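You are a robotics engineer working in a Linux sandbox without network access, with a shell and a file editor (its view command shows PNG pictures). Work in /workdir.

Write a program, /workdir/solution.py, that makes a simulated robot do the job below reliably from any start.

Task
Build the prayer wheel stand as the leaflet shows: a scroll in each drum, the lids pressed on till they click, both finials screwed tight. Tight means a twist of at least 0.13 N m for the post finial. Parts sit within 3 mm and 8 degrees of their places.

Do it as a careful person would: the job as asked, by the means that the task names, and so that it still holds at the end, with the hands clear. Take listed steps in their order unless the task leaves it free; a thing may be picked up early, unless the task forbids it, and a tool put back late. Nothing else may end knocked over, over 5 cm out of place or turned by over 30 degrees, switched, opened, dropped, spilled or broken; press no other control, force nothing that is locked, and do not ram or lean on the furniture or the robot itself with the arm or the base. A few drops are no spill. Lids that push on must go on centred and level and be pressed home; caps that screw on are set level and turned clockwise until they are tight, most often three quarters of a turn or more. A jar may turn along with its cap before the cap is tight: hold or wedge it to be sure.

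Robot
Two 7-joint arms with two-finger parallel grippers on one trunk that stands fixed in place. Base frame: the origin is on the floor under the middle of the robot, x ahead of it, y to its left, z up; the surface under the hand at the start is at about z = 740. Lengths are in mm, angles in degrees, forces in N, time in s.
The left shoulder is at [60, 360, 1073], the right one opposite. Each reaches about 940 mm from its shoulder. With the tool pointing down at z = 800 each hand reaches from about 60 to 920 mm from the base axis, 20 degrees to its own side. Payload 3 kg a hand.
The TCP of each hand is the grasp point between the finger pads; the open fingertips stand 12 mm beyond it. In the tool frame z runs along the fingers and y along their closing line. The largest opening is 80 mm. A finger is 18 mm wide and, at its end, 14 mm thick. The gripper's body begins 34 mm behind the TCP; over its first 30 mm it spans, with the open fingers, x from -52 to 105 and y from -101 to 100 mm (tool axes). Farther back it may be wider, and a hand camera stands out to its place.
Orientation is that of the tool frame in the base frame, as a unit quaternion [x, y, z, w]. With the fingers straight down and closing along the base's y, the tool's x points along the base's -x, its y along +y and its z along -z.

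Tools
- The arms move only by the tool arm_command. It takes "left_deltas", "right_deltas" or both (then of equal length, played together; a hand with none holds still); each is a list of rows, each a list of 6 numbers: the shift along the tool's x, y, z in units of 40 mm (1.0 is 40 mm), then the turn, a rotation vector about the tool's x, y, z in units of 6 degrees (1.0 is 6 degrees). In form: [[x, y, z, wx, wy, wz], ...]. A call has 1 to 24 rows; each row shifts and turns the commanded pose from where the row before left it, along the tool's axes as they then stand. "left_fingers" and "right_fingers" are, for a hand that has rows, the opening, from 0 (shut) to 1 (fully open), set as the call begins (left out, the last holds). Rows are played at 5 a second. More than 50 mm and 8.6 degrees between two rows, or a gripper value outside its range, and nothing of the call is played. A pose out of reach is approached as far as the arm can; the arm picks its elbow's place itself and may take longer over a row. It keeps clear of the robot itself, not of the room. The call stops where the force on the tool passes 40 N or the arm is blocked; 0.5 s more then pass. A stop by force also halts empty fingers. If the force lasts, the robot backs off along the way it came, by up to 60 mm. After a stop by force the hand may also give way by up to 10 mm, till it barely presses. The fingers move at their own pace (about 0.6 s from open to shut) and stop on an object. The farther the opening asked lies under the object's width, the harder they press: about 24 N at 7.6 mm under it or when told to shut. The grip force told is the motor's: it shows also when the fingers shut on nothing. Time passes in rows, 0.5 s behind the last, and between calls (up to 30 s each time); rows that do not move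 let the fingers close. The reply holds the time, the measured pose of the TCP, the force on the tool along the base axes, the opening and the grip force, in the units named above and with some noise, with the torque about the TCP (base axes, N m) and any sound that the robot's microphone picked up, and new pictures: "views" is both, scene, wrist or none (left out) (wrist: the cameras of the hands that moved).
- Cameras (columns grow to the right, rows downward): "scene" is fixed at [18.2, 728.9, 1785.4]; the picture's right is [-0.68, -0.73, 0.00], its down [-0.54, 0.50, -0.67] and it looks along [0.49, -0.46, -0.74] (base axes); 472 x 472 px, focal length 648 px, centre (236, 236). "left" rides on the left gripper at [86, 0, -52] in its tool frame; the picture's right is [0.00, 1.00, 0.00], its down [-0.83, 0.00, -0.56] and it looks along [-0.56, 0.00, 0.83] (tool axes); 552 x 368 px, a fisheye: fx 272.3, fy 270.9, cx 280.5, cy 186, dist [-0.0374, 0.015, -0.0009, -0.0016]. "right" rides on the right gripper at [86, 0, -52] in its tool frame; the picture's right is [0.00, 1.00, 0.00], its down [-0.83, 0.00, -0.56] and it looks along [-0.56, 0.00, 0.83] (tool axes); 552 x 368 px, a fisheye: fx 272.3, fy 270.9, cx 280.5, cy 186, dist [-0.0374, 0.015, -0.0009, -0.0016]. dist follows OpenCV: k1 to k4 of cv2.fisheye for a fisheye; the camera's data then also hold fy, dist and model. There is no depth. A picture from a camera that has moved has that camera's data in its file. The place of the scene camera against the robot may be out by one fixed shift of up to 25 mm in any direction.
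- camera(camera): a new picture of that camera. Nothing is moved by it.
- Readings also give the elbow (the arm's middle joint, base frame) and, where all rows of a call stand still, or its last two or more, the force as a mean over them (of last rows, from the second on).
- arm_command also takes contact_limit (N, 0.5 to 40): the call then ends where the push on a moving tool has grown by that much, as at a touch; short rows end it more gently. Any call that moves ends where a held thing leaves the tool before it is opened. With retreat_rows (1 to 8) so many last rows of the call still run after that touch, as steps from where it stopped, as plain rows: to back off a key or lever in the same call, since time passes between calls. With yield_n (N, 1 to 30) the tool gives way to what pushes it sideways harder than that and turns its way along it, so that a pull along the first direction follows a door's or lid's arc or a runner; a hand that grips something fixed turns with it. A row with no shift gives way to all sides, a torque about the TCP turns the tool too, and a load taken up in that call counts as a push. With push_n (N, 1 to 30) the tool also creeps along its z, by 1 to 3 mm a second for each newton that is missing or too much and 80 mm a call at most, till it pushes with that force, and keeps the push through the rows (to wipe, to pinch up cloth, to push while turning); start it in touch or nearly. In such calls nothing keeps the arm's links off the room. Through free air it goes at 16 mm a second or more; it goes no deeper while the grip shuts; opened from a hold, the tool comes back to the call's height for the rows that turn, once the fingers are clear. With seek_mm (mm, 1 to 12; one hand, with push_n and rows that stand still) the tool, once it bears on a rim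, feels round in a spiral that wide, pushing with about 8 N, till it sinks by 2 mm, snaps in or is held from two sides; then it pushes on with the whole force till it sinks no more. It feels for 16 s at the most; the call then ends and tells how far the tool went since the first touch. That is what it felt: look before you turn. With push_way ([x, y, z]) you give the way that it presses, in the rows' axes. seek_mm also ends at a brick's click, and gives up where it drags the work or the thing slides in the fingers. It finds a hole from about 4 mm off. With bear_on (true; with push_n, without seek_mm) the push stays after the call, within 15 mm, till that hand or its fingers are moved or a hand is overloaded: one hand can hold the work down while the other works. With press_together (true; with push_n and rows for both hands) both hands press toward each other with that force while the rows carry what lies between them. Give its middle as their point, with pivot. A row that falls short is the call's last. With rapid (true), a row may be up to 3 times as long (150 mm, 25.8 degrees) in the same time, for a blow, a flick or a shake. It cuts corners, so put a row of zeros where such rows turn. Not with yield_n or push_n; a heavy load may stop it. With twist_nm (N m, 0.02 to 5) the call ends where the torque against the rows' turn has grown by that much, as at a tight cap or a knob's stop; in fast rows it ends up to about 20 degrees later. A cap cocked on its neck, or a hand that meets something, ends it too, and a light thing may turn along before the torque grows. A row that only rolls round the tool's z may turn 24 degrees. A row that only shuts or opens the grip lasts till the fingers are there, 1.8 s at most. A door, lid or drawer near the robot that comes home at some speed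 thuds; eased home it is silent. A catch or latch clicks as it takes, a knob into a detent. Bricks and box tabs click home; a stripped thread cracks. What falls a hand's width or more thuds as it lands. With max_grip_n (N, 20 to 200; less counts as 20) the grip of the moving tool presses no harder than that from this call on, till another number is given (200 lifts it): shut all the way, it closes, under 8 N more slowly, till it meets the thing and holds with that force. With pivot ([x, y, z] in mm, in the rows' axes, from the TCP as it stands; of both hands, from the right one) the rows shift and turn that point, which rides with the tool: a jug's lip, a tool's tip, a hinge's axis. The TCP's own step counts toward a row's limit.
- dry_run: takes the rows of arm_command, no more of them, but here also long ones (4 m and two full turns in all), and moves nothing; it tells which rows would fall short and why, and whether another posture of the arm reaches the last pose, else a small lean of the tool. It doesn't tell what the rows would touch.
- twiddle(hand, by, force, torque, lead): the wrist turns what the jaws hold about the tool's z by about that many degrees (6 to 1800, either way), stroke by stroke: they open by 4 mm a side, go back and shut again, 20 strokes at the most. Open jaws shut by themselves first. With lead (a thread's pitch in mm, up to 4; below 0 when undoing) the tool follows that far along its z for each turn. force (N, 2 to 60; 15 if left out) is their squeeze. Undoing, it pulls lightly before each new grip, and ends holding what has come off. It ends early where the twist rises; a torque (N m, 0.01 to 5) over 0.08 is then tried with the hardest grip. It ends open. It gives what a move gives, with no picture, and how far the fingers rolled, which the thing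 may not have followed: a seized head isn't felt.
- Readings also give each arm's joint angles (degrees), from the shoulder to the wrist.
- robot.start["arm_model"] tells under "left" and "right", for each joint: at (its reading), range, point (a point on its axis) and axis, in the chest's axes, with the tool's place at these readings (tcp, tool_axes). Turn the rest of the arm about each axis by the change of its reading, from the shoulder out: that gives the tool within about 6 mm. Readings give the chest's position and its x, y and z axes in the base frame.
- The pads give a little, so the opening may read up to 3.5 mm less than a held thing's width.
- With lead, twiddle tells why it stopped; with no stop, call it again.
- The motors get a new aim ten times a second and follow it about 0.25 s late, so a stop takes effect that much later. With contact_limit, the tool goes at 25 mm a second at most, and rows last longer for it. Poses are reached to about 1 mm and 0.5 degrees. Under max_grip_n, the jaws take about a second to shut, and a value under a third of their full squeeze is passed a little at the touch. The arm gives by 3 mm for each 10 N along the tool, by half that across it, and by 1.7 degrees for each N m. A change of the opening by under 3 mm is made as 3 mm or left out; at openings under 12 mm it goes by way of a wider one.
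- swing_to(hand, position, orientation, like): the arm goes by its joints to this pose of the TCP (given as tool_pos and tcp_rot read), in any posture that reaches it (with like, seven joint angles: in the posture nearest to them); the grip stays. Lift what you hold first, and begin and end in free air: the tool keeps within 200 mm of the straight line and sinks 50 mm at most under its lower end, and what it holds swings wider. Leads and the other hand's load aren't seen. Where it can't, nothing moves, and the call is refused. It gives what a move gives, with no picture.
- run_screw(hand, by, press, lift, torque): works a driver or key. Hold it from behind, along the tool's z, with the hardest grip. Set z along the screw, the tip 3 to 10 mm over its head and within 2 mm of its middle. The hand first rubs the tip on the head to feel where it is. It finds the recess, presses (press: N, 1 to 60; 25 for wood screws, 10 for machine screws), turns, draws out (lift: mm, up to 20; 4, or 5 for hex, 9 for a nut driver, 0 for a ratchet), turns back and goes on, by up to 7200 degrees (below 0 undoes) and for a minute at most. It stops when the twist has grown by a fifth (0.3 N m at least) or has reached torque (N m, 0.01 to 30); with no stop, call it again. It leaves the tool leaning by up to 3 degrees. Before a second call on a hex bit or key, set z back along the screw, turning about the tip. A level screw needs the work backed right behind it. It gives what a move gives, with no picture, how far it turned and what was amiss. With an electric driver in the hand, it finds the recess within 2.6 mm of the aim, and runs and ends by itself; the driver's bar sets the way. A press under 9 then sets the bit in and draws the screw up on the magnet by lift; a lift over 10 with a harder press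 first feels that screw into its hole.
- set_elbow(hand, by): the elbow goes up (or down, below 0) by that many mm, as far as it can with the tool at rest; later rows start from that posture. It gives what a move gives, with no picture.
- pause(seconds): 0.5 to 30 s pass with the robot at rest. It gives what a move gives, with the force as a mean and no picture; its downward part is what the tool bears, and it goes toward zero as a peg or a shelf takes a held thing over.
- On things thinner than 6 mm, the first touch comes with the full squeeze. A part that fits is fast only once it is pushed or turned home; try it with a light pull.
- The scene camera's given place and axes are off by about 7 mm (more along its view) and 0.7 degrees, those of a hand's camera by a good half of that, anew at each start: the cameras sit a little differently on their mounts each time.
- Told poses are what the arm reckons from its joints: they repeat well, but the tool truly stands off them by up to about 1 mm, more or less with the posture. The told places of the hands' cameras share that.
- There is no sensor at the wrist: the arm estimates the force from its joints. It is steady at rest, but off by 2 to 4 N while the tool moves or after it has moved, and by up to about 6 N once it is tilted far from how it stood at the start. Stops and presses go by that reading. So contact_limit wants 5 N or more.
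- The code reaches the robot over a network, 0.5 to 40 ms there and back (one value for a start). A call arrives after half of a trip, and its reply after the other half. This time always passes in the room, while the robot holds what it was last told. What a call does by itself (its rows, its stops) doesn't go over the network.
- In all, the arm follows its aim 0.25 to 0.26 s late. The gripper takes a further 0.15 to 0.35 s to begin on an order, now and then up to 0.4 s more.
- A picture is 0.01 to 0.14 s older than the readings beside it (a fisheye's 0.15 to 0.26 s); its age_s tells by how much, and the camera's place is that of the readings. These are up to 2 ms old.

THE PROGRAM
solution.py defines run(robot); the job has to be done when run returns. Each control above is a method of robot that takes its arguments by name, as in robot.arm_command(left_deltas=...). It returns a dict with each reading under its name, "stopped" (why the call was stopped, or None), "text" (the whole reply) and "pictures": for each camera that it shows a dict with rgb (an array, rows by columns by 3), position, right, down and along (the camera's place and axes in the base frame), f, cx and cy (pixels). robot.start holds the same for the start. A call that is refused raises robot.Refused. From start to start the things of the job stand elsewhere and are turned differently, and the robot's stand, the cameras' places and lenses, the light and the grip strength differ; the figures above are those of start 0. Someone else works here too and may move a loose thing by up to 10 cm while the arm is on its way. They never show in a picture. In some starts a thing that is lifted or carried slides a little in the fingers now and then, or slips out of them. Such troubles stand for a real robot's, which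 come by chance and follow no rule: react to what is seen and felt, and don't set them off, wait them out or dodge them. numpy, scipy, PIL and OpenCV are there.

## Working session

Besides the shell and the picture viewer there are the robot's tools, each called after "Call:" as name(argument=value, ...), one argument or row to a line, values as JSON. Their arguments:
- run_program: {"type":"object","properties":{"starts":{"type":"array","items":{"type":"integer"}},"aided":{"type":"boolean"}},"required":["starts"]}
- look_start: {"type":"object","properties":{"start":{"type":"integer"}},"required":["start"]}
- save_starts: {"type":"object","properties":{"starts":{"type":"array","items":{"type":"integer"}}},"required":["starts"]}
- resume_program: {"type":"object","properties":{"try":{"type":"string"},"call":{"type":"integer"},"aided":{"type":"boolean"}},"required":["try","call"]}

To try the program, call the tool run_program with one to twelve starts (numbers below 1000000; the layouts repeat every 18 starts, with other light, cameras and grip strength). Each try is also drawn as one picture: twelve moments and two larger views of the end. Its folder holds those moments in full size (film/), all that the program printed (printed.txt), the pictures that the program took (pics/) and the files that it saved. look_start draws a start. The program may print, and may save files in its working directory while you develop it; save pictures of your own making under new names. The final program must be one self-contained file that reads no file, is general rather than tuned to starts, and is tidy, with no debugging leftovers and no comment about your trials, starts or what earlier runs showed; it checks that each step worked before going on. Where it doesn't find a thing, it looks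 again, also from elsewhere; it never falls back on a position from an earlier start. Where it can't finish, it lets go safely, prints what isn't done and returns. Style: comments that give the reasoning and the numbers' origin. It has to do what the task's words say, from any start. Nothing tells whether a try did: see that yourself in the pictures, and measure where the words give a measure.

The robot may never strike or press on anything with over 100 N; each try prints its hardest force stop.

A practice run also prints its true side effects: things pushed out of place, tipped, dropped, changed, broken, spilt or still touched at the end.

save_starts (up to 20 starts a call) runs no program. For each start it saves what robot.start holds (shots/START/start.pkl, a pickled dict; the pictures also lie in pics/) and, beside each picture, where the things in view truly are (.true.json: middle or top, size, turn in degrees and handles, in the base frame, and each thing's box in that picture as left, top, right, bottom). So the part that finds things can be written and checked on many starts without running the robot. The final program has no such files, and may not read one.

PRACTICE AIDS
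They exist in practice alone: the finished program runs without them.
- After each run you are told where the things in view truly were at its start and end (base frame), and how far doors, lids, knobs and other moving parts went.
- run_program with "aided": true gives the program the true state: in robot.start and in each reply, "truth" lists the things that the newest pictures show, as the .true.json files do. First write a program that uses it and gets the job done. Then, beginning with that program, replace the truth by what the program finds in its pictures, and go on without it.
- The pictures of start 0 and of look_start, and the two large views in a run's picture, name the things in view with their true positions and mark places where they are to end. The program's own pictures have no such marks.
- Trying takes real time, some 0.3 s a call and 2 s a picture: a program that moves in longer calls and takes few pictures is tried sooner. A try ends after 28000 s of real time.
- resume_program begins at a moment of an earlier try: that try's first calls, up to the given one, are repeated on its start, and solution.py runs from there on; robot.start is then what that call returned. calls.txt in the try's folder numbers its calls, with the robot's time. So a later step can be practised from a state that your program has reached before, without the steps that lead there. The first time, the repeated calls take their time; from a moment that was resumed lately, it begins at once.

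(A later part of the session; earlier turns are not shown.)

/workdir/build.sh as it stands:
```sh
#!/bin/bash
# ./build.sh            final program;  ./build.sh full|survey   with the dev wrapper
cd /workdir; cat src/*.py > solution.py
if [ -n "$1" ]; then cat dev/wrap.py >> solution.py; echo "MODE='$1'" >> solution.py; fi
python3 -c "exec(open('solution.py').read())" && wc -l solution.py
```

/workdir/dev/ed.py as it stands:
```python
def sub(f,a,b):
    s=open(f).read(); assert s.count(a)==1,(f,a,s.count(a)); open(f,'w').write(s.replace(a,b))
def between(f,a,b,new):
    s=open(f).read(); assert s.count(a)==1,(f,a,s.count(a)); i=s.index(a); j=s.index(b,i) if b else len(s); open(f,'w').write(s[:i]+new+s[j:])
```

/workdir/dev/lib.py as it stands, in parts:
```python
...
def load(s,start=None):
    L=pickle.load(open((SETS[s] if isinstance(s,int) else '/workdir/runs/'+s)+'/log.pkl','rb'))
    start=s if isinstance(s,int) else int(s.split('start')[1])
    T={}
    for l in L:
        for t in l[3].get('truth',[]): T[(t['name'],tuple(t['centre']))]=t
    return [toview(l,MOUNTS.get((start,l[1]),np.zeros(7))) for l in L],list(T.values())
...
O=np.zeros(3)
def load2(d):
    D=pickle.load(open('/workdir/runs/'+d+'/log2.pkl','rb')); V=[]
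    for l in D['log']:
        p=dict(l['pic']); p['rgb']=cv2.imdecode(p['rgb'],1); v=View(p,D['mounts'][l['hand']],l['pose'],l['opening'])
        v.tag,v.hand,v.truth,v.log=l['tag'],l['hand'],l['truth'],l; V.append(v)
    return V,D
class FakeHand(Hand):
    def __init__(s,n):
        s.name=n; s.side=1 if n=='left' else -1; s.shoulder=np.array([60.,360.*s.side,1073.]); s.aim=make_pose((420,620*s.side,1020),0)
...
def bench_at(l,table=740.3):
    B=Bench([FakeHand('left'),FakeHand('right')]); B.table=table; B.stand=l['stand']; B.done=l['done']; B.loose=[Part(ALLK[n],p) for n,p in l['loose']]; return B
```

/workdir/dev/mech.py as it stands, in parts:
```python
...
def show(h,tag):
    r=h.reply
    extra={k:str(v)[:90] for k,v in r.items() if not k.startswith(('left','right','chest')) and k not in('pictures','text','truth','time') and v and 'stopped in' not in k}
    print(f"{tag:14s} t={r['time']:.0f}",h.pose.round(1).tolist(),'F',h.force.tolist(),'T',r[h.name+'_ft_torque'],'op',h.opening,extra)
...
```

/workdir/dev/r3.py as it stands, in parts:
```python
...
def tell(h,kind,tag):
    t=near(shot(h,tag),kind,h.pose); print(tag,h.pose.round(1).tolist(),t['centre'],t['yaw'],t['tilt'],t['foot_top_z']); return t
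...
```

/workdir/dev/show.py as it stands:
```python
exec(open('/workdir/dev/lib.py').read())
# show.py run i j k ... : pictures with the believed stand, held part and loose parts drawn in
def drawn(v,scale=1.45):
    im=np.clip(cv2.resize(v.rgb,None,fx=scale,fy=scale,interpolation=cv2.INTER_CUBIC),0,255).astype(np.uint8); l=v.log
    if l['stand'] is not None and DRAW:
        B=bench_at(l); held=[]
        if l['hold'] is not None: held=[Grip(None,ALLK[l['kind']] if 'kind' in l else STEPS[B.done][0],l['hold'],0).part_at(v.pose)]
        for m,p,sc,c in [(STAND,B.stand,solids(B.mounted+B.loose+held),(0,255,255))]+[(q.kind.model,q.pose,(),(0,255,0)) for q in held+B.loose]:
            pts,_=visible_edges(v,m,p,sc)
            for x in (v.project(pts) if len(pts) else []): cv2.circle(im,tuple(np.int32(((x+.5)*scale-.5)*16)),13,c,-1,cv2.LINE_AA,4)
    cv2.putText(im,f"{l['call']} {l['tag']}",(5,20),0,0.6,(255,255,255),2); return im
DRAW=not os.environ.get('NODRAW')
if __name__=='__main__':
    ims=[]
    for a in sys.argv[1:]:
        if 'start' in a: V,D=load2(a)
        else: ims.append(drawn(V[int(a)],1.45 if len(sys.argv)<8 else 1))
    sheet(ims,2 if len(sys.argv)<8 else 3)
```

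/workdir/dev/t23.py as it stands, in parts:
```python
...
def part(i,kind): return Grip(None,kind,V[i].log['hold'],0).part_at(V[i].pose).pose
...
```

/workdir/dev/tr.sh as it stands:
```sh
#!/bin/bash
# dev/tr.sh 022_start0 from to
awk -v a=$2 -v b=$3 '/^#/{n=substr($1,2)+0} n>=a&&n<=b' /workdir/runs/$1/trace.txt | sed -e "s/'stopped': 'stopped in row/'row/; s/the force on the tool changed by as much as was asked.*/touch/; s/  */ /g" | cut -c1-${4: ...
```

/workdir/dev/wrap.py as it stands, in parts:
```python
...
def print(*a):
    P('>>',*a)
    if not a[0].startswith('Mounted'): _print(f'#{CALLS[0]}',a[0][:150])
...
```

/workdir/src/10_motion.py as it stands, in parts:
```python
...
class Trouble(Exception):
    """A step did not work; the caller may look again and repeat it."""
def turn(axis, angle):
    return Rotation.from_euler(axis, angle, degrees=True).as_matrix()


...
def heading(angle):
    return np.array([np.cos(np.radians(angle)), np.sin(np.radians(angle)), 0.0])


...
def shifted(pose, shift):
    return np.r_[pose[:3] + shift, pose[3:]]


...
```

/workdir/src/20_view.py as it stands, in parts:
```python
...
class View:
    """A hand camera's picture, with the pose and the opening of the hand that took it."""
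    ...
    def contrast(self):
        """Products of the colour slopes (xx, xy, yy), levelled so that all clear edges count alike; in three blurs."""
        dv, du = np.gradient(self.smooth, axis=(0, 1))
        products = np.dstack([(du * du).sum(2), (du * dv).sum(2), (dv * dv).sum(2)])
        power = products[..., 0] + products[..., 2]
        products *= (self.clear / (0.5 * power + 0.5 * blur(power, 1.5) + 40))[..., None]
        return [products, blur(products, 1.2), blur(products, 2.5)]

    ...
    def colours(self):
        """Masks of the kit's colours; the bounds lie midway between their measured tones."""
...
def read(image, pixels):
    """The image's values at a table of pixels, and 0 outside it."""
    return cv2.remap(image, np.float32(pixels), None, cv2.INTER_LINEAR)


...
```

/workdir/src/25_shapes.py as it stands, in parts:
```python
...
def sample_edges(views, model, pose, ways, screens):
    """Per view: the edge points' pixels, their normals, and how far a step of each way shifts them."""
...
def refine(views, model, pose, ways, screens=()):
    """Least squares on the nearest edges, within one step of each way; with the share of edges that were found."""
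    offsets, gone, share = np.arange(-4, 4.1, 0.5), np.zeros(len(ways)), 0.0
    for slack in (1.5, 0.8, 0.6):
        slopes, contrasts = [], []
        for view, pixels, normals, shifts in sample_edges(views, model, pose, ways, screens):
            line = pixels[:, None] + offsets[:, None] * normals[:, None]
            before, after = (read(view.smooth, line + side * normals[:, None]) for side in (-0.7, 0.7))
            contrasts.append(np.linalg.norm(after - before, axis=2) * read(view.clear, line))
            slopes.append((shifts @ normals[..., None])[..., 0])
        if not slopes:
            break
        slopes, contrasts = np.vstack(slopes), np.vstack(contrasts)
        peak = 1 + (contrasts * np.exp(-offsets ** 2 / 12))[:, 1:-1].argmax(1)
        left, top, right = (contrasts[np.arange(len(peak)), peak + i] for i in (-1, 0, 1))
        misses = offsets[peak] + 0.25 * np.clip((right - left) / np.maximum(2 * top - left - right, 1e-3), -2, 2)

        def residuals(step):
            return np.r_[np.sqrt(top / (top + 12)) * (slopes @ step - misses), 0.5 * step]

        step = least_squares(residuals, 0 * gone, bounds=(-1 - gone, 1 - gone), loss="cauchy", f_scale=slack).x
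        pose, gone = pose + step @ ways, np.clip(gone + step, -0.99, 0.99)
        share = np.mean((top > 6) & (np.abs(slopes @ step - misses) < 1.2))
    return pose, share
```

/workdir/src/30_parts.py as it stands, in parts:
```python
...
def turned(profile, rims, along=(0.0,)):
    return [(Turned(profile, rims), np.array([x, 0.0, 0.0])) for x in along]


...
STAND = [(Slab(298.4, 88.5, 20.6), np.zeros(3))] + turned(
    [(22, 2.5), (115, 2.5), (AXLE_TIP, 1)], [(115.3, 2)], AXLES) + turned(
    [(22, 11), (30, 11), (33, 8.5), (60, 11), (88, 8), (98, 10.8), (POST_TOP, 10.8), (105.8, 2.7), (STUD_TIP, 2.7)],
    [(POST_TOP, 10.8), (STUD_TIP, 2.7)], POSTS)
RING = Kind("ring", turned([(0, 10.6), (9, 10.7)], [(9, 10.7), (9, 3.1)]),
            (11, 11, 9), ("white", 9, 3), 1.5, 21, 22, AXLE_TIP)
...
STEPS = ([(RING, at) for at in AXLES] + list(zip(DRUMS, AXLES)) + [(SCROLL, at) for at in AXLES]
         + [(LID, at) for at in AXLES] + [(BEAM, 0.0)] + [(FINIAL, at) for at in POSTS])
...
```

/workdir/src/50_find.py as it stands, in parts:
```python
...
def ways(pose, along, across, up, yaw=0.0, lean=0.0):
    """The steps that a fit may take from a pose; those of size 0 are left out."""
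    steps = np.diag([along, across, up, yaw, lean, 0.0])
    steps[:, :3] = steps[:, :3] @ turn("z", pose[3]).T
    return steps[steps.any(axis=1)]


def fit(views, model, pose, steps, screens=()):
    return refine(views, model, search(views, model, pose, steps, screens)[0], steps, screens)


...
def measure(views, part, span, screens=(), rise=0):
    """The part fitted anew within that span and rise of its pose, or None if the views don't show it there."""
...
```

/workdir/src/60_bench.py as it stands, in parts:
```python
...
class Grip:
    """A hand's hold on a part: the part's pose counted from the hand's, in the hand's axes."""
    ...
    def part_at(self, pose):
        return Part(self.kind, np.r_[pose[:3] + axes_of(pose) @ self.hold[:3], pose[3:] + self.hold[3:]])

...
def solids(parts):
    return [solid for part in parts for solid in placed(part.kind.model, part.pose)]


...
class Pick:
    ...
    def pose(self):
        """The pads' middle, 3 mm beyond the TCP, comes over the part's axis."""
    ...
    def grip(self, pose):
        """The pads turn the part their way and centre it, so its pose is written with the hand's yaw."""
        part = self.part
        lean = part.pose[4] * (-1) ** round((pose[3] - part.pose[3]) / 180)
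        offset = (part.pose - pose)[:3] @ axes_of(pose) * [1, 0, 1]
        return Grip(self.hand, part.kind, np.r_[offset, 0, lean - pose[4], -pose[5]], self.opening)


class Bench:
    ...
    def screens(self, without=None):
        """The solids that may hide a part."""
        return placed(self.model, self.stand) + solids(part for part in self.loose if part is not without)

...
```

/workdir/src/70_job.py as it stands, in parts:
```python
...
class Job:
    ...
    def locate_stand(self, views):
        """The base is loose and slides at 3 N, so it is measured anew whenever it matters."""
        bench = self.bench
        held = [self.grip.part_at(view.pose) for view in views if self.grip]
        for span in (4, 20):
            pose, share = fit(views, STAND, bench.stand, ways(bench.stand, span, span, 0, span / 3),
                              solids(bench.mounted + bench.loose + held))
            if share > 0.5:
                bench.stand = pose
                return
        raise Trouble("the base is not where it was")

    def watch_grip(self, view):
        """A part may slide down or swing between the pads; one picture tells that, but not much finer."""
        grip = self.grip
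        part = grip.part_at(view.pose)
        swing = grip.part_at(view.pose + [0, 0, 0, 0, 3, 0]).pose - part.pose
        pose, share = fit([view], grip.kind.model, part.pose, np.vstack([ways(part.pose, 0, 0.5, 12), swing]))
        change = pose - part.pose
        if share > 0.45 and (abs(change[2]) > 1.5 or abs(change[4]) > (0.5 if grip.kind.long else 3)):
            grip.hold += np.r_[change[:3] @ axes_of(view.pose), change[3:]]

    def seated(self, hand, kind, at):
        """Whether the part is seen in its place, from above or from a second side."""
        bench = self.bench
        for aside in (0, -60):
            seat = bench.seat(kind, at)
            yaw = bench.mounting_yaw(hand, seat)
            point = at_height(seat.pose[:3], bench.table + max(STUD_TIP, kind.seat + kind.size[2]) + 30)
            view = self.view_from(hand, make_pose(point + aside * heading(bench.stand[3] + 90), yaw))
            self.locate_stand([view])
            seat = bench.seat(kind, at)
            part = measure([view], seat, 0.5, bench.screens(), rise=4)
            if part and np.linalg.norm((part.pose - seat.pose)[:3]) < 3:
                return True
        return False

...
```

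```bash
cd /workdir && for s in 0 1 2 4; do echo == $s; grep -m1 survey runs/022_start$s/trace.txt | cut -c1-200; python3 dev/t26.py 022_start$s | grep "'seated'\|'seat', 'roll\|lid', True" | cut -c1-130; done; grep -c seek_mm runs/022*/trace.txt
```

```text
== 0
#38   survey: table 740.2 stand [699.8 150.4 740.2 -90.0] leaf [903.2 218.3 1.0 0.1] missing [] mounts ['[4.75 -1.32 -0.69 0.04 -0.22 -0.23]', '[4.64 -0.18 1.17 -0.29 -0.16 0.15]']
('seat', 'roll') 3 mean [-0.04 -0.27  0.18  0.98  0.  ] maxabs [1.01 0.76 0.54] min share 0.94 max false 0.0
('seated', 'drum', False) 3 mean [ 0.37  0.37 -0.04  0.76  0.23] maxabs [0.47 0.68 0.06] min share 0.71 max false 0.26
('seated', 'lid', False) 3 mean [ 0.26  0.   -0.12  0.72  0.24] maxabs [0.86 0.35 0.18] min share 0.67 max false 0.32
('seated', 'ring', False) 4 mean [-0.04  0.26 -0.04  0.74  0.19] maxabs [0.27 0.64 0.1 ] min share 0.68 max false 0.28
('seated', 'scroll', False) 3 mean [ 0.51  0.26 -0.03  0.73  0.29] maxabs [0.69 0.34 0.04] min share 0.68 max false 0.32
('thread', 'lid', True) 3 mean [ 0.29  0.02 -0.03  0.67  0.21] maxabs [0.45 0.54 0.07] min share 0.59 max false 0.35
== 1
#38   survey: table 740.32 stand [700.2 249.0 740.3 -90.0] leaf [923.8 249.3 1.0 -0.2] missing [] mounts ['[1.21 -0.40 -4.20 -0.33 0.10 0.18]', '[1.26 1.86 2.67 0.06 -0.26 -0.08]']
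('seat', 'roll') 3 mean [-0.15 -0.04  0.68  0.98  0.  ] maxabs [0.67 0.66 0.84] min share 0.96 max false 0.0
('seated', 'drum', False) 3 mean [ 0.31 -1.17 -0.08  0.77  0.3 ] maxabs [0.44 1.42 0.1 ] min share 0.73 max false 0.43
('seated', 'lid', False) 3 mean [ 0.14 -1.16 -0.41  0.72  0.27] maxabs [0.44 1.21 0.66] min share 0.69 max false 0.29
('seated', 'ring', False) 11 mean [ 0.25 -1.16 -0.1   0.79  0.26] maxabs [0.51 1.48 0.15] min share 0.75 max false 0.33
('seated', 'scroll', False) 3 mean [ 0.29 -1.26 -0.09  0.72  0.32] maxabs [0.4  1.33 0.12] min share 0.67 max false 0.35
('thread', 'lid', True) 3 mean [ 0.02 -1.42 -0.2   0.62  0.35] maxabs [0.42 2.1  0.29] min share 0.56 max false 0.43
== 2
#38   survey: table 740.61 stand [650.7 249.6 740.6 -90.0] leaf [835.2 321.7 1.0 -0.1] missing [] mounts ['[0.17 -3.14 -0.89 0.23 0.01 0.05]', '[2.85 -4.37 1.30 0.00 0.14 -0.05]']
('seat', 'roll') 2 mean [ 0.54 -0.66  0.53  0.96  0.  ] maxabs [1.01 1.01 0.72] min share 0.95 max false 0.0
('seated', 'drum', False) 3 mean [ 0.66 -0.65 -0.04  0.74  0.33] maxabs [0.84 1.18 0.08] min share 0.71 max false 0.37
('seated', 'ring', False) 9 mean [ 0.92 -0.77 -0.14  0.73  0.26] maxabs [1.68 1.24 0.34] min share 0.69 max false 0.41
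('seated', 'scroll', False) 2 mean [ 0.79 -0.4  -0.06  0.71  0.33] maxabs [0.86 1.04 0.09] min share 0.71 max false 0.38
== 4
#38   survey: table 740.46 stand [750.1 198.7 740.5 -90.2] leaf [925.8 176.7 1.0 0.2] missing [] mounts ['[-1.76 0.62 6.69 -0.10 -0.32 0.35]', '[0.81 -6.06 -0.27 -0.14 -0.13 0.43]']
('seat', 'roll') 3 mean [3.52 2.92 2.98 0.65 0.  ] maxabs [9. 9. 9.] min share 0.0 max false 0.0
('seated', 'drum', False) 3 mean [ 0.46 -1.63 -0.24  0.72  0.33] maxabs [0.64 2.24 0.31] min share 0.7 max false 0.35
('seated', 'lid', False) 3 mean [ 1.33 -1.3  -0.6   0.68  0.3 ] maxabs [2.17 1.8  0.89] min share 0.67 max false 0.35
('seated', 'ring', False) 3 mean [ 0.25 -1.54 -0.15  0.73  0.23] maxabs [0.44 1.9  0.18] min share 0.67 max false 0.3
('seated', 'scroll', False) 3 mean [ 0.88 -2.08 -0.3   0.7   0.34] maxabs [1.01 2.5  0.36] min share 0.68 max false 0.39
('thread', 'lid', True) 3 mean [ 0.77 -1.63 -0.37  0.62  0.38] maxabs [0.98 2.13 0.57] min share 0.53 max false 0.47
runs/022_start0/trace.txt:0
runs/022_start1/trace.txt:0
runs/022_start2/trace.txt:0
runs/022_start4/trace.txt:0
```

```bash
cd /workdir && cat > dev/t27.py <<'E'
exec(open('/workdir/dev/lib.py').read())
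import collections
DS=[load2(d) for d in sys.argv[1:]]
for rims in ([(9, 10.7), (9, 3.1)],[(0,10.7),(9, 10.7), (9, 3.1)],[(0,10.8),(8.7, 10.8), (8.7, 3.1)],[(-.5,10.8),(8.5, 10.8), (8.5, 3.1)]):
  RING.model=turned([(0, 10.6), (9, 10.7)],rims); R=collections.defaultdict(list)
  for V,D in DS:
    for n,v in enumerate(V):
        if v.tag not in('seated','take','thread'): continue
        B=bench_at(v.log,D['table']); kind,at=STEPS[B.done]
        if v.tag=='seated' and (kind is RING or len(rims)==2):
            p=B.stand; B.stand=fit([v],STAND,p,ways(p,4,4,0,4/3),solids(B.mounted+B.loose+[B.seat(kind,at)]))[0]
            seat=B.seat(kind,at); m=measure([v],seat,1,B.screens(),4)
            R[('seat',kind.name[-4:])].append([*(m.pose-seat.pose)[:3],m.share] if m else [9,9,9,0])
        if v.tag=='take' and kind is RING and v.log['hold'] is None:
            p=min((q for q in B.loose if q.kind is kind),key=lambda q:np.linalg.norm(q.pose[:2]-v.pose[:2])); m=measure([v],p,8,B.screens(p))
            if m: R['take'].append([*((m.pose-p.pose)[:3]@turn('z',v.pose[3])),m.share])
        if v.tag=='thread' and kind is RING:
            g=Grip(None,RING,v.log['hold'],0); p=g.part_at(v.pose).pose; q,s=fit([v],RING.model,p,ways(p,1,1,2)); R['held'].append([*((q-v.pose)[:3]@turn('z',v.pose[3])),s])
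  print(rims)
  for k in R: a=np.array(R[k]); print('  ',k,len(a),'mean',a.mean(0),'std',a.std(0)[:3],'maxabs',np.abs(a[:,:3]).max(0),'min share',a[:,3].min().round(2))
E
python3 dev/t27.py 022_start{0,1,2,4}
```

```text
Still running in the background as job /tmp/bash_jobs.1000/ce993e2614a8 (pid 4484).
```

```bash
cd /workdir && kill -- -$(cat /tmp/bash_jobs.1000/ce993e2614a8/pid); sleep 2; python3 - <<'E'
exec(open('/workdir/dev/ed.py').read())
between('dev/lib.py','def load2(d):','class FakeHand','''class Lazy:
    def __init__(s,D): s.D=D; s.log=D['log']
    def __len__(s): return len(s.log)
    def __getitem__(s,i):
        if isinstance(i,slice): return [s[k] for k in range(len(s))[i]]
        l=s.log[i]; p=dict(l['pic']); p['rgb']=cv2.imdecode(p['rgb'],1); v=View(p,s.D['mounts'][l['hand']],l['pose'],l['opening'])
        v.tag,v.hand,v.truth,v.log,v.idx=l['tag'],l['hand'],l['truth'],l,i; return v
    def tagged(s,*tags): return (s[i] for i,l in enumerate(s.log) if l['tag'] in tags)
def load2(d):
    D=pickle.load(open('/workdir/runs/'+d+'/log2.pkl','rb')); return Lazy(D),D
''')
sub('dev/t27.py','''    for n,v in enumerate(V):
        if v.tag not in('seated','take','thread'): continue
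''','''    for v in V.tagged('seated','take','thread'):
''')
E
time timeout 500 python3 dev/t27.py 022_start{0,1,2,4}
```

```text
[(9, 10.7), (9, 3.1)]
   take 35 mean [0.27 0.43 0.   0.96] std [0.9  0.68 0.  ] maxabs [2.64 1.33 0.  ] min share 0.85
   held 24 mean [  1.48   0.16 -14.06   0.95] std [0.49 0.21 0.46] maxabs [ 2.46  0.56 14.93] min share 0.92
   ('seat', 'ring') 27 mean [-0.37  1.37  1.95  0.92] std [0.65 0.81 2.06] maxabs [1.75 2.02 4.69] min share 0.84
   ('seat', 'drum') 12 mean [-0.03  0.61  0.03  0.78] std [0.54 0.49 0.49] maxabs [1.3  1.38 0.86] min share 0.71
   ('seat', 'roll') 11 mean [ 0.04 -0.24  0.39  0.97] std [0.93 0.53 0.32] maxabs [1.97 1.04 0.9 ] min share 0.94
   ('seat', 'lid') 9 mean [0.32 0.65 0.57 0.74] std [0.37 0.55 0.53] maxabs [0.84 1.86 1.52] min share 0.68
[(0, 10.7), (9, 10.7), (9, 3.1)]
   take 35 mean [0.37 0.44 0.   0.84] std [0.9  0.69 0.  ] maxabs [2.6  1.38 0.  ] min share 0.69
   held 24 mean [  1.49   0.17 -14.06   0.95] std [0.42 0.21 0.37] maxabs [ 2.37  0.5  14.86] min share 0.88
   ('seat', 'ring') 27 mean [-0.17  0.53  0.45  0.9 ] std [0.46 0.93 2.04] maxabs [1.36 2.02 4.25] min share 0.78
[(0, 10.8), (8.7, 10.8), (8.7, 3.1)]
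   take 35 mean [0.61 0.44 0.   0.84] std [0.91 0.68 0.  ] maxabs [2.48 1.37 0.  ] min share 0.59
   held 24 mean [  1.1    0.18 -13.57   0.94] std [0.58 0.2  0.41] maxabs [ 2.27  0.49 14.52] min share 0.85
   ('seat', 'ring') 27 mean [-0.07  0.18 -0.13  0.91] std [0.42 1.08 2.22] maxabs [1.14 2.02 4.64] min share 0.8
[(-0.5, 10.8), (8.5, 10.8), (8.5, 3.1)]
   take 35 mean [0.77 0.44 0.   0.84] std [0.92 0.69 0.  ] maxabs [2.38 1.38 0.  ] min share 0.66
   held 24 mean [  1.52   0.16 -13.53   0.95] std [0.48 0.21 0.43] maxabs [ 2.39  0.54 14.35] min share 0.88
   ('seat', 'ring') 27 mean [-0.06  0.16  0.01  0.89] std [0.43 1.   2.09] maxabs [1.18 2.02 4.39] min share 0.77
real	0m26.262s
user	0m25.925s
sys	0m0.579s
```

```bash
cd /workdir && python3 - <<'E'
exec(open('/workdir/dev/ed.py').read())
f='src/25_shapes.py'
sub(f,'''        share = np.mean((top > 6) & (np.abs(slopes @ step - misses) < 1.2))''','''        weights = np.abs(slopes) + 1e-6
        share = np.min(((top > 6) & (np.abs(slopes @ step - misses) < 1.2)) @ weights / weights.sum(0))
        PLAIN[0] = np.mean((top > 6) & (np.abs(slopes @ step - misses) < 1.2))''')
E
cat > dev/t28.py <<'E'
exec(open('/workdir/dev/lib.py').read())
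PLAIN=[0]
import collections
R=collections.defaultdict(list); rng=np.random.default_rng(0); t0=time.time()
for d in sys.argv[1:]:
    V,D=load2(d); prev=None
    for v in V.tagged('thread','seated'):
        B=bench_at(v.log,D['table']); kind,at=STEPS[B.done]
        second=v.tag=='thread' and prev is not None and prev.tag=='thread' and v.log['call']-prev.log['call']<6
        vs=[prev,v] if second else [v]; prev=v
        held=[Grip(None,kind,v.log['hold'],0).part_at(u.pose) for u in vs] if v.log['hold'] is not None else []
        row=[]
        for sh in (0,rng.uniform(12,80)*heading(rng.uniform(0,360)),rng.uniform(12,60)*heading(rng.choice([90,-90])),72*heading(rng.choice([90,-90]))):
            B2=copy(B); p=B2.stand=shifted(B.stand,sh)
            q,s=fit(vs,STAND,p,ways(p,4,4,0,4/3),solids(B2.mounted+B.loose+held)); row+=[s,PLAIN[0]]
        R[(v.tag,kind.name[-4:],second)].append(row)
for k in sorted(R): a=np.array(R[k]); print(k,len(a),'true min',a[:,:2].min(0),'false max',a[:,2:].max(0))
print(time.time()-t0)
E
timeout 550 python3 dev/t28.py 022_start{0,1,2,4}
```

```text
('seated', 'drum', False) 12 true min [0.6  0.69] false max [0.35 0.39 0.45 0.61 0.49 0.57]
('seated', 'lid', False) 9 true min [0.5  0.64] false max [0.25 0.52 0.49 0.62 0.53 0.59]
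('seated', 'ring', False) 27 true min [0.55 0.67] false max [0.41 0.72 0.45 0.58 0.56 0.65]
('seated', 'roll', False) 11 true min [0.62 0.67] false max [0.58 0.57 0.5  0.61 0.52 0.61]
('thread', 'beam', False) 14 true min [0.61 0.62] false max [0.37 0.7  0.39 0.42 0.44 0.51]
('thread', 'beam', True) 10 true min [0.41 0.48] false max [0.48 0.48 0.39 0.55 0.48 0.58]
('thread', 'drum', False) 12 true min [0.54 0.59] false max [0.38 0.38 0.34 0.42 0.51 0.6 ]
('thread', 'drum', True) 12 true min [0.57 0.57] false max [0.32 0.47 0.28 0.44 0.63 0.68]
('thread', 'lid', False) 9 true min [0.56 0.59] false max [0.53 0.51 0.44 0.52 0.42 0.5 ]
('thread', 'lid', True) 9 true min [0.57 0.61] false max [0.45 0.49 0.38 0.46 0.48 0.51]
('thread', 'ring', False) 12 true min [0.59 0.64] false max [0.36 0.36 0.32 0.4  0.46 0.59]
('thread', 'ring', True) 12 true min [0.62 0.67] false max [0.46 0.53 0.23 0.45 0.48 0.56]
('thread', 'roll', False) 12 true min [0.46 0.48] false max [0.5  0.52 0.38 0.5  0.5  0.62]
('thread', 'roll', True) 11 true min [0.55 0.61] false max [0.39 0.43 0.41 0.44 0.46 0.54]
44.430720806121826
```

```bash
cd /workdir && cat > dev/t29.py <<'E'
exec(open('/workdir/dev/lib.py').read())
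PLAIN=[0]
import collections
def measures(vs,pose,sc):
    W=ways(pose,1,1,0); con=[];sl=[];ins=[];outs=[];nn=[]
    for view,px,n,sh in sample_edges(vs,STAND,pose,W,sc):
        con.append((read(view.contrast[0],px[None])[0]*(n[:,[0,0,1]]*n[:,[0,1,1]]*[1,2,1])).sum(1)); sl.append((sh@n[...,None])[...,0])
        # wood on both sides of an edge
        w=[read(view.colours['wood'],(px+s*4*n)[None])[0] for s in(-1,1)]; ins.append(w[0]*w[1]); outs.append(np.abs(w[0]-w[1]))
    if not con: return [0]*5
    con,sl,ins,outs=np.hstack(con),np.vstack(sl),np.hstack(ins),np.hstack(outs); w=sl**2/(sl**2).sum(0); u=sl**2/(sl**2).sum(1)[:,None]; u/=u.sum(0)
    return [con.mean(),(con@w).min(),(con@u).min(),1-(ins@u).max(),(outs@u).min()]
R=collections.defaultdict(list); rng=np.random.default_rng(0); t0=time.time()
for d in sys.argv[1:]:
    V,D=load2(d); prev=None
    for v in V.tagged('thread','seated'):
        B=bench_at(v.log,D['table']); kind,at=STEPS[B.done]
        second=v.tag=='thread' and prev is not None and prev.tag=='thread' and v.log['call']-prev.log['call']<6
        vs=[prev,v] if second else [v]; prev=v
        held=[Grip(None,kind,v.log['hold'],0).part_at(u.pose) for u in vs] if v.log['hold'] is not None else []
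        row=[]
        for sh in (0,rng.uniform(14,80)*heading(rng.uniform(0,360)),rng.uniform(14,60)*heading(rng.choice([90,-90])),72*heading(rng.choice([90,-90]))):
            B2=copy(B); p=B2.stand=shifted(B.stand,sh); sc=solids(B2.mounted+B.loose+held)
            q,s=fit(vs,STAND,p,ways(p,4,4,0,4/3),sc); row.append(measures(vs,q,sc))
        R[(v.tag,kind.name[-4:],second)].append(row)
for k in sorted(R): a=np.array(R[k]); print(k,len(a),'true min',a[:,0].min(0),'false max',a[:,1:].max((0,1)))
a=np.vstack(list(R.values())); print(np.percentile(a[:,0],[5,50],axis=0),np.percentile(a[:,1:].reshape(-1,5),[50,95],axis=0))
E
timeout 550 python3 dev/t29.py 022_start{0,1,2,4}
```

```text
('seated', 'drum', False) 12 true min [0.72 0.56 0.62 0.88 0.33] false max [0.59 0.59 0.38 0.95 0.25]
('seated', 'lid', False) 9 true min [0.67 0.43 0.59 0.89 0.38] false max [0.6  0.6  0.47 0.95 0.21]
('seated', 'ring', False) 27 true min [0.68 0.52 0.56 0.87 0.3 ] false max [0.67 0.68 0.59 0.96 0.4 ]
('seated', 'roll', False) 11 true min [0.73 0.55 0.62 0.83 0.33] false max [0.61 0.65 0.49 0.95 0.21]
('thread', 'beam', False) 14 true min [0.64 0.63 0.61 0.91 0.43] false max [0.44 0.43 0.39 0.91 0.42]
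('thread', 'beam', True) 10 true min [0.56 0.47 0.55 0.99 0.26] false max [0.53 0.39 0.36 0.99 0.32]
('thread', 'drum', False) 12 true min [0.61 0.58 0.54 0.86 0.13] false max [0.58 0.58 0.56 0.93 0.29]
('thread', 'drum', True) 12 true min [0.56 0.58 0.55 0.86 0.08] false max [0.73 0.7  0.73 0.94 0.25]
('thread', 'lid', False) 9 true min [0.69 0.62 0.64 0.78 0.45] false max [0.57 0.58 0.57 0.89 0.37]
('thread', 'lid', True) 9 true min [0.67 0.5  0.64 0.84 0.41] false max [0.54 0.56 0.39 0.91 0.3 ]
('thread', 'ring', False) 12 true min [0.66 0.6  0.61 0.86 0.26] false max [0.61 0.62 0.58 0.85 0.27]
('thread', 'ring', True) 12 true min [0.68 0.57 0.62 0.91 0.23] false max [0.62 0.64 0.56 0.89 0.21]
('thread', 'roll', False) 12 true min [0.64 0.6  0.6  0.78 0.21] false max [0.73 0.7  0.69 1.   0.24]
('thread', 'roll', True) 11 true min [0.63 0.59 0.62 0.8  0.29] false max [0.64 0.66 0.62 0.92 0.19]
[[0.64 0.53 0.58 0.83 0.16]
 [0.73 0.67 0.69 0.92 0.4 ]] [[0.4  0.23 0.23 0.75 0.1 ]
 [0.57 0.58 0.51 0.93 0.23]]
```

```bash
cd /workdir && python3 - <<'E'
exec(open('/workdir/dev/ed.py').read())
between('src/25_shapes.py','        weights = np.abs(slopes) + 1e-6','    return pose, share','''        share = np.mean((top > 6) & (np.abs(slopes @ step - misses) < 1.2))
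''')
f='src/70_job.py'
between(f,'        for span in (4, 20):','    def watch_grip','''        screens = solids(bench.mounted + bench.loose + held)
        near, far = (fit(views, STAND, bench.stand, ways(bench.stand, span, span, 0, span / 3), screens) for span in (4, 20))
        pose, share = far if far[1] > near[1] + 0.1 else near
        if share < 0.42:  # it shows half of its edges or more; chance gives about a third
            raise Trouble("the base is not where it was")
        bench.stand = pose

''')
sub(f,'(0.5 if grip.kind.long else 3)','(0.5 if grip.kind.long else 5)')
sub(f,'''            part = measure([view], seat, 0.5, bench.screens(), rise=4)
            if part and np.linalg.norm((part.pose - seat.pose)[:3]) < 3:''','''            part = measure([view], seat, 1, bench.screens(), rise=3)
            # A ring's height shows poorly from above, but its drum's will tell.
            if part and (kind is RING or abs(part.pose[2] - seat.pose[2]) < 3):''')
E
./build.sh full; time timeout 500 python3 dev/t18.py "range(18)" 90 | tail -20 | cut -c1-200
```

```text
1386 solution.py
0 1.0s/8s bea:L-10>(600,380)L fin:L+30[4]>(570,220)L fin:R>(700,-100)R+30>(710,-100)R
1 0.6s/10s rin:L[6] rin:R>(630,-70)L scr:L-10>(810,480)L scr:L-30>(800,490)L lid:L[3] lid:L-10[5]>(730,-10)L bea:L-20>(600,480)L fin:R+30>(710,-30)L fin:L+30>(600,20)L
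2 0.4s/8s rin:R>(660,-90)L lid:R[3]>(670,-90)L bea:L-10>(550,480)L fin:L+20>(720,10)L fin:L+30>(580,10)L
3 2.0s/11s rin:{fin}L~40[4]>(560,-130){bea}L>(490,30)R rin:L[5] rin:R+10>(780,-210)R fin:L+30>(550,-130)L fin:L~65[5]>(590,-190)R+30>(590,-200)L
4 0.5s/10s rin:R-10>(650,20)L rin:R-30>(650,20)L rin:L-10>(650,420)L lid:L[4] bea:L-30>(650,430)L fin:R+30>(650,-30)L fin:R>(780,-90)R+20>(690,-50)L
5 0.6s/11s rin:R-10>(590,0)L lid:R>(580,-30)L fin:L+30>(610,-50)L fin:L~65[4]>(670,0)R+30[6]>(680,0)L
6 0.4s/8s lid:R+10>(690,-110)R bea:L-10>(550,380)L fin:R-50>(620,-100)L fin:R+30>(550,-80)L
7 1.6s/20s rin:R>(690,-80)L rin:R-20>(650,-90)L blu:L-10>(790,380)L scr:L-10>(770,350)L lid:R>(640,-130)L bea:L+10[3]>(650,-130)L fin:R+30>(640,-120)L fin:FAIL[array([850.,  21.])]
8 0.5s/6s rin:{scr}L-40[4]>(760,640)L rin:R>(650,-20)L lid:R>(600,-30)L fin:R+30>(650,-70)L fin:R+30>(690,-50)L
9 1.8s/10s rin:R+20>(680,-90)L rin:R>(650,-90)L rin:{gre}L>(770,470)L[6] bea:L+10>(550,480)L fin:L+30>(550,-70)L fin:L~60>(640,0)L+30>(630,0)L
10 0.2s/6s lid:L[5] bea:L-10>(550,280)L fin:R+30>(550,-180)L fin:R+30>(570,-190)L
11 1.1s/14s bea:L-10[3]>(730,440)L fin:L+30>(600,-50)L fin:L+20~70>(550,180)L+30>(550,180)L
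12 0.5s/6s rin:R>(640,30)L bea:L-10>(550,480)L fin:L+20>(640,0)L fin:R+30>(600,0)L
13 6.5s/17s rin:{fin}L[3]>(650,330)L rin:R-10>(670,-80)L rin:R>(800,-160)R>(670,-80)L blu:L-10>(700,490)L scr:L-10>(800,500)L lid:R-30[3]>(630,-130)L bea:L-10>(640,70)L fin:L+20>(710,0)L fin:L+30>(640
14 0.3s/6s rin:R>(640,-90)L bea:L-10>(590,-140)L fin:R+30>(590,-150)L fin:L+30>(550,-130)L
15 0.4s/6s rin:R>(690,40)L lid:R>(630,-150)L bea:L-10>(550,480)L fin:R+30>(620,-140)L fin:L+30>(600,0)L
16 1.6s/14s bea:L-10[6]>(550,330)L fin:R~70>(690,-150)R+30[6]>(610,-150)L fin:L~50[4]>(750,330)L+20>(720,340)L
17 0.5s/7s rin:R>(600,130)L rin:R>(650,-90)L scr:L-10>(760,350)L lid:R-10>(800,-160)R fin:L+30>(630,-140)L fin:R+30>(650,-150)L[5]
real	2m59.250s
user	2m58.148s
sys	0m0.354s
```

Call:
run_program(
  starts=[2,5],
  aided=true,
)

```text
start 2: the program ran to its end; ended at 1089 s after 441 calls; force stops 0; side effects: none; picture: runs/023_start2/film.png
truly, at the start (base frame, mm): shell bearing ring middle [574.0, 143.0, 744.0], turned -73.0 degrees; blue prayer drum middle [753.0, 536.0, 765.0], turned -167.0 degrees; mantra scroll middle [764.0, 334.0, 760.0], turned -162.0 degrees; shell bearing ring middle [666.0, 16.0, 744.0], turned 159.0 degrees; red prayer drum middle [641.0, 566.0, 765.0], turned 91.0 degrees; mantra scroll middle [455.0, 311.0, 760.0], turned -34.0 degrees; shell bearing ring middle [686.0, -129.0, 744.0], turned 96.0 degrees; green prayer drum middle [477.0, 493.0, 765.0], turned -57.0 degrees; mantra scroll middle [585.0, 440.0, 760.0], turned -85.0 degrees; top beam middle [520.0, 250.0, 747.0], turned -90.0 degrees; drum lid middle [489.0, 32.0, 753.0], turned -70.0 degrees; drum lid middle [599.0, 39.0, 753.0], turned -73.0 degrees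; drum lid middle [797.0, -89.0, 753.0], turned 66.0 degrees; post finial middle [715.0, 6.0, 753.0], turned 77.0 degrees; post finial middle [566.0, -57.0, 753.0], turned 33.0 degrees; wheel stand base middle [650.0, 250.0, 805.0], turned -90.0 degrees
truly, at the end (base frame, mm): blue prayer drum middle [651.0, 322.0, 796.0], turned 128.0 degrees; red prayer drum middle [652.0, 249.0, 796.0], turned 22.0 degrees; green prayer drum middle [651.0, 176.0, 796.0], turned -128.0 degrees; top beam middle [651.0, 249.0, 853.0], turned -90.0 degrees; drum lid middle [652.0, 249.0, 829.0], turned -84.0 degrees; drum lid middle [651.0, 322.0, 829.0], turned -93.0 degrees; drum lid middle [651.0, 176.0, 829.0], turned -94.0 degrees; post finial middle [651.0, 124.0, 878.0], turned 6.0 degrees
#441 The stand is built.

start 5: the program ran to its end; ended at 1026 s after 418 calls; force stops 0; side effects: none; picture: runs/023_start5/film.png
truly, at the start (base frame, mm): shell bearing ring middle [599.0, 47.0, 744.0], turned -139.0 degrees; blue prayer drum middle [560.0, 537.0, 765.0], turned 78.0 degrees; mantra scroll middle [780.0, 496.0, 760.0], turned 33.0 degrees; shell bearing ring middle [574.0, -89.0, 744.0], turned 9.0 degrees; red prayer drum middle [646.0, 610.0, 765.0], turned 131.0 degrees; mantra scroll middle [694.0, 503.0, 760.0], turned -33.0 degrees; shell bearing ring middle [818.0, -80.0, 744.0], turned -172.0 degrees; green prayer drum middle [759.0, 215.0, 765.0], turned -107.0 degrees; mantra scroll middle [577.0, 705.0, 760.0], turned -88.0 degrees; top beam middle [482.0, 263.0, 747.0], turned -79.0 degrees; drum lid middle [498.0, 54.0, 753.0], turned 140.0 degrees; drum lid middle [667.0, -76.0, 753.0], turned 165.0 degrees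; drum lid middle [709.0, -182.0, 753.0], turned 119.0 degrees; post finial middle [604.0, -160.0, 753.0], turned 91.0 degrees; post finial middle [677.0, 50.0, 753.0], turned -142.0 degrees; wheel stand base middle [650.0, 250.0, 805.0], turned -90.0 degrees
truly, at the end (base frame, mm): blue prayer drum middle [651.0, 322.0, 796.0], turned 6.0 degrees; red prayer drum middle [651.0, 249.0, 796.0], turned 55.0 degrees; green prayer drum middle [650.0, 177.0, 796.0], turned -53.0 degrees; top beam middle [650.0, 248.0, 853.0], turned -90.0 degrees; drum lid middle [651.0, 322.0, 829.0], turned 122.0 degrees; drum lid middle [651.0, 249.0, 829.0], turned 158.0 degrees; drum lid middle [650.0, 177.0, 829.0], turned 111.0 degrees; post finial middle [649.0, 124.0, 878.0], turned 159.0 degrees
#418 The stand is built.
```

```bash
cd /workdir
n=$(grep -m1 'take beam' runs/023_start2/trace.txt | cut -c2-4); dev/tr.sh 023_start2 $n 999 230
```

```text
#309 stand [652.70 249.01 740.57 -90.64] change [0.1 0.1 0.0 -0.1] [[651.0, 250.0, 805.0]]
#309 measure pic 79 ok share 0.64 cov 0.85 d [-0.3 0.3 1.0 0.0] true-est [-0.6 -0.4 -1.1]
#309 seated
#309 >> Mounted the lid.
#309 take beam [520.3 250.0 740.6 -90.1 0.0] left [-90 -10] 136 t 514
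#312 measure pic 80 ok share 0.95 cov 1.00 d [0.7 -1.1 0.0 -0.2] true-est [-1.0 1.0 -0.6]
#315 taken op 31.6 miss [-0.5 -0.0 -0.0 -0.3] j [18 33 10 126 -29 30 -38]
#320 set down [629.6 597.5 755.5 59.4 -10.0 0.0] as [560.9 479.9 740.6 59.5 -0.0]
#320 take beam [560.9 479.9 740.6 59.5 -0.0] left [59 0] t 535
#324 measure pic 81 ok share 0.99 cov 1.00 d [-0.3 -1.1 0.0 0.1] true-est [-0.6 0.2 -0.6]
#327 taken op 31.9 miss [0.2 -0.1 0.4 -0.1] j [-1 31 -10 131 17 18 34]
#328 hold [-0.2 0.4 -13.6 0.1 -0.1 0.1] change [-0.2 0.4 0.4 0.1 0.0 0.0]
 (watch_grip share 0.89 d[-0.2 -0.0 -0.0 0.0 0.1] pic 83)
#331 held true-est [-1.0 0.0 -0.9] 
 (locate_stand share 0.70 d[-1.6 0.2 0.0 0.4 0.0] pic 83)
 (locate_stand share 0.69 d[-1.6 0.2 0.0 0.4 0.0] pic 83)
#331 stand [651.10 249.16 740.57 -90.21] change [-1.6 0.2 0.0 0.4] [[651.0, 250.0, 805.0]]
 (watch_grip share 0.89 d[-0.1 -0.0 -0.2 0.0 0.2] pic 84)
#335 held true-est [-1.2 0.4 -1.3] 
 (locate_stand share 0.62 d[0.3 0.6 0.0 0.1 0.0] pic 84)
 (locate_stand share 0.65 d[0.3 0.6 0.0 0.1 0.0] pic 84)
#335 stand [651.37 249.75 740.57 -90.13] change [0.3 0.6 0.0 0.1] [[651.0, 250.0, 805.0]]
#337 threaded: off seat [0.9 -0.8 0.8 0.0] F [-5.0, -0.2, 5.1]
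 (locate_stand share 0.44 d[1.0 -3.9 0.0 -0.2 0.0] pic 85)
 (locate_stand share 0.44 d[1.0 -3.9 0.0 -0.2 0.0] pic 85)
#341 stand [652.38 245.89 740.57 -90.32] change [1.0 -3.9 0.0 -0.2] [[651.0, 250.0, 805.0]]
#341 measure pic 85 ok share 0.83 cov 1.00 d [-0.7 2.0 0.1 0.1] true-est [-0.6 1.1 -0.3]
#341 seated
#341 >> Mounted the beam.
#341 take finial [712.5 -11.2 753.6 263.8 90.0] left [-96 20] t 568
#344 measure pic 86 NONE share 0.24 cov 0.00 d [-8.2 2.2 0.0 -11.2] true-est [-23.7 -59.2 -3.6]
#345 SEARCH [714.5 6.7 753.6]
#353 near: [('finial', '[550 -67 754 212 90 0]'), ('finial', '[669 -51 758 180 112 0]')] missing []
#353 NOT TAKEN op 80.0 miss [0.8 2.7 124.4 137.9] j [38 48 -14 75 12 58 64]
#353 take finial [550.0 -66.6 753.6 212.4 90.0] left [-148 30] t 591
#357 measure pic 90 ok share 0.84 cov 0.96 d [0.4 -1.7 0.0 0.3] true-est [0.4 1.6 -0.6]
#360 taken op 25.2 miss [0.9 -0.5 0.2 -0.4] j [3 61 38 88 -8 53 -113]
#365 set down [579.6 -0.8 758.6 -120.3 -50.0 0.0] as [580.3 -0.3 740.6 -120.5 0.0]
#365 take finial [580.3 -0.3 740.6 -120.5 0.0] left [-76 0] t 617
#369 measure pic 91 ok share 0.95 cov 1.00 d [0.4 0.7 0.0 0.0] true-est [-0.7 0.6 -0.6]
#372 taken op 25.2 miss [-0.1 -0.5 0.3 -0.2] j [22 44 12 106 -16 32 -31]
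#373 hold [-0.7 0.2 -14.2 0.0 -0.1 -0.1] change [-0.2 0.2 0.6 0.0 0.0 0.0]
 (watch_grip share 0.77 d[-0.1 -0.4 0.4 0.0 1.8] pic 93)
#376 held true-est [-0.7 -0.9 -1.2] 
 (locate_stand share 0.57 d[1.6 3.4 0.0 1.4 0.0] pic 93)
 (locate_stand share 0.57 d[1.6 3.4 0.0 1.5 0.0] pic 93)
#376 stand [654.00 249.33 740.57 -88.88] change [1.6 3.4 0.0 1.4] [[651.0, 250.0, 805.0]]
 (watch_grip share 0.87 d[-0.1 -0.8 0.1 0.0 3.0] pic 94)
#379 held true-est [-0.5 0.2 -1.3] 
 (locate_stand share 0.67 d[-0.7 0.1 0.0 -0.3 0.0] pic 94)
 (locate_stand share 0.67 d[-0.7 0.1 0.0 -0.3 0.0] pic 94)
#379 stand [653.26 249.42 740.57 -89.21] change [-0.7 0.1 0.0 -0.3] [[651.0, 250.0, 805.0]]
#381 arm_command {'contact_limit': 7} [651.4 374.0 881.1] F [-1.9 -0.8 0.9] op 25.2 {'row 3 (left hand): touch
#381 threaded: off seat [0.2 0.3 6.6 0.2] F [-1.9, -0.8, 0.9]
#382 twiddle {'hand': 'left', 'by': 1080, 'force': 20, 'torque': 0.17, 'lead': 1.0} [651.5 374.0 878.1] F [-1.9 0.1 -0.8] op 39.4 {'fingers rolled': '1030.0', 'strokes': '7'}
#383 twiddle {'hand': 'left', 'by': 1080, 'force': 20, 'torque': 0.17, 'lead': 1.0} [651.4 373.9 875.4] F [-2.7 -1.4 0.6] op 40.6 {'fingers rolled': '900.0', 'strokes': '6'}
#384 twiddle {'hand': 'left', 'by': 1080, 'force': 20, 'torque': 0.17, 'lead': 1.0} [651.0 373.0 874.9] F [-3.9 -0.5 -2.5] op 39.4 {'stopped': 'the twist at the wrist rose to the torque asked for', 'fingers rolled': '253.0', 'stro
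#385 twiddle {'hand': 'left', 'by': 40, 'force': 20, 'torque': 0.22, 'lead': 1.0} [650.7 373.2 875.0] F [-0.9 -1.5 -0.7] op 38.3 {'stopped': 'the twist at the wrist rose to the torque asked for', 'fingers rolled': '1.0', 'strokes'
 (locate_stand share 0.88 d[-2.1 -0.3 0.0 -0.7 0.0] pic 95)
 (locate_stand share 0.87 d[-2.1 -0.3 0.0 -0.7 0.0] pic 95)
#389 stand [651.18 249.16 740.57 -89.89] change [-2.1 -0.3 0.0 -0.7] [[650.0, 249.0, 805.0]]
#389 measure pic 95 ok share 0.80 cov 0.96 d [-0.2 0.4 0.6 0.0] true-est [-0.7 -0.6 -0.9]
#389 seated
#389 >> Mounted the finial.
#389 take finial [668.6 -51.0 757.7 179.8 112.0] left [-0 0] t 823
#394 measure pic 96 ok share 0.87 cov 0.79 d [0.2 -0.0 0.0 2.1] true-est [0.5 -0.5 -0.9]
#397 taken op 24.4 miss [-0.0 0.3 0.2 -0.1] j [30 61 4 71 -5 48 38]
#402 set down [673.5 -11.3 754.1 -119.9 0.0 0.0] as [680.1 -0.1 757.6 -120.2 -111.9]
#402 take finial [680.1 -0.1 757.6 -120.2 -111.9] left [60 30] t 846
#407 measure pic 97 ok share 0.84 cov 1.00 d [-0.5 -0.2 0.0 -1.5] true-est [0.1 0.5 -0.9]
#410 taken op 24.4 miss [-0.1 -0.2 -0.1 -0.2] j [58 62 -28 78 -6 48 105]
#416 set down [671.5 2.5 761.3 -119.9 -50.0 0.0] as [669.9 0.3 740.6 -119.7 0.0]
#416 take finial [669.9 0.3 740.6 -119.7 0.0] left [-50 0] t 876
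#420 measure pic 98 ok share 0.89 cov 1.00 d [0.7 -5.4 0.0 0.0] true-est [-0.5 0.1 -0.6]
#423 taken op 24.4 miss [0.1 0.1 -0.3 0.2] j [25 54 7 84 -9 42 -14]
#424 hold [0.5 0.0 -14.2 0.0 0.0 -0.1] change [0.4 0.0 0.0 0.0 0.0 0.0]
 (watch_grip share 0.87 d[0.1 -0.7 0.4 0.0 2.6] pic 100)
#427 held true-est [-0.8 0.8 -0.9] 
 (locate_stand share 0.71 d[5.0 -1.6 0.0 -2.0 0.0] pic 100)
 (locate_stand share 0.71 d[5.0 -1.6 0.0 -2.1 0.0] pic 100)
#427 stand [656.17 247.52 740.57 -91.93] change [5.0 -1.6 0.0 -2.0] [[650.0, 249.0, 805.0]]
 (watch_grip share 0.89 d[-0.1 -0.5 0.2 0.0 2.1] pic 101)
#430 held true-est [-0.4 0.6 -0.4] 
 (locate_stand share 0.65 d[-3.0 0.7 0.0 1.2 0.0] pic 101)
 (locate_stand share 0.64 d[-2.9 0.6 0.0 1.2 0.0] pic 101)
#430 stand [653.21 248.17 740.57 -90.74] change [-3.0 0.7 0.0 1.2] [[650.0, 249.0, 805.0]]
#432 arm_command {'contact_limit': 7} [651.4 123.8 880.8] F [-2.9 -1.2 1.7] op 24.4 {'row 3 (left hand): touch
#432 threaded: off seat [-0.1 0.1 6.3 -0.2] F [-2.9, -1.2, 1.7]
#433 twiddle {'hand': 'left', 'by': 1080, 'force': 20, 'torque': 0.17, 'lead': 1.0} [651.4 123.5 877.7] F [-2.4 -1.4 -1.3] op 38.6 {'fingers rolled': '1050.0', 'strokes': '7'}
#434 twiddle {'hand': 'left', 'by': 1080, 'force': 20, 'torque': 0.17, 'lead': 1.0} [652.0 123.9 875.6] F [-2.5 -3.5 -0.4] op 38.3 {'fingers rolled': '900.0', 'strokes': '6'}
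#435 twiddle {'hand': 'left', 'by': 1080, 'force': 20, 'torque': 0.17, 'lead': 1.0} [651.6 123.3 875.4] F [-4.4 -1.9 1.4] op 38.3 {'stopped': 'the twist at the wrist rose to the torque asked for', 'fingers rolled': '223.0', 'strok
#436 twiddle {'hand': 'left', 'by': 40, 'force': 20, 'torque': 0.22, 'lead': 1.0} [651.5 123.5 875.3] F [-2.2 -1.9 -0.1] op 38.6 {'stopped': 'the twist at the wrist rose to the torque asked for', 'fingers rolled': '1.0', 'strokes'
 (locate_stand share 0.80 d[0.0 0.0 0.0 0.3 0.0] pic 102)
 (locate_stand share 0.79 d[0.0 -0.0 0.0 0.3 0.0] pic 102)
#440 stand [653.25 248.17 740.57 -90.41] change [0.0 0.0 0.0 0.3] [[651.0, 249.0, 805.0]]
#440 measure pic 102 ok share 0.69 cov 0.95 d [-0.4 0.8 0.9 0.0] true-est [-0.9 0.0 -1.1]
#440 seated
#440 >> Mounted the finial.
#441 >> The stand is built.
#441 real 1915 s; pics 103
```

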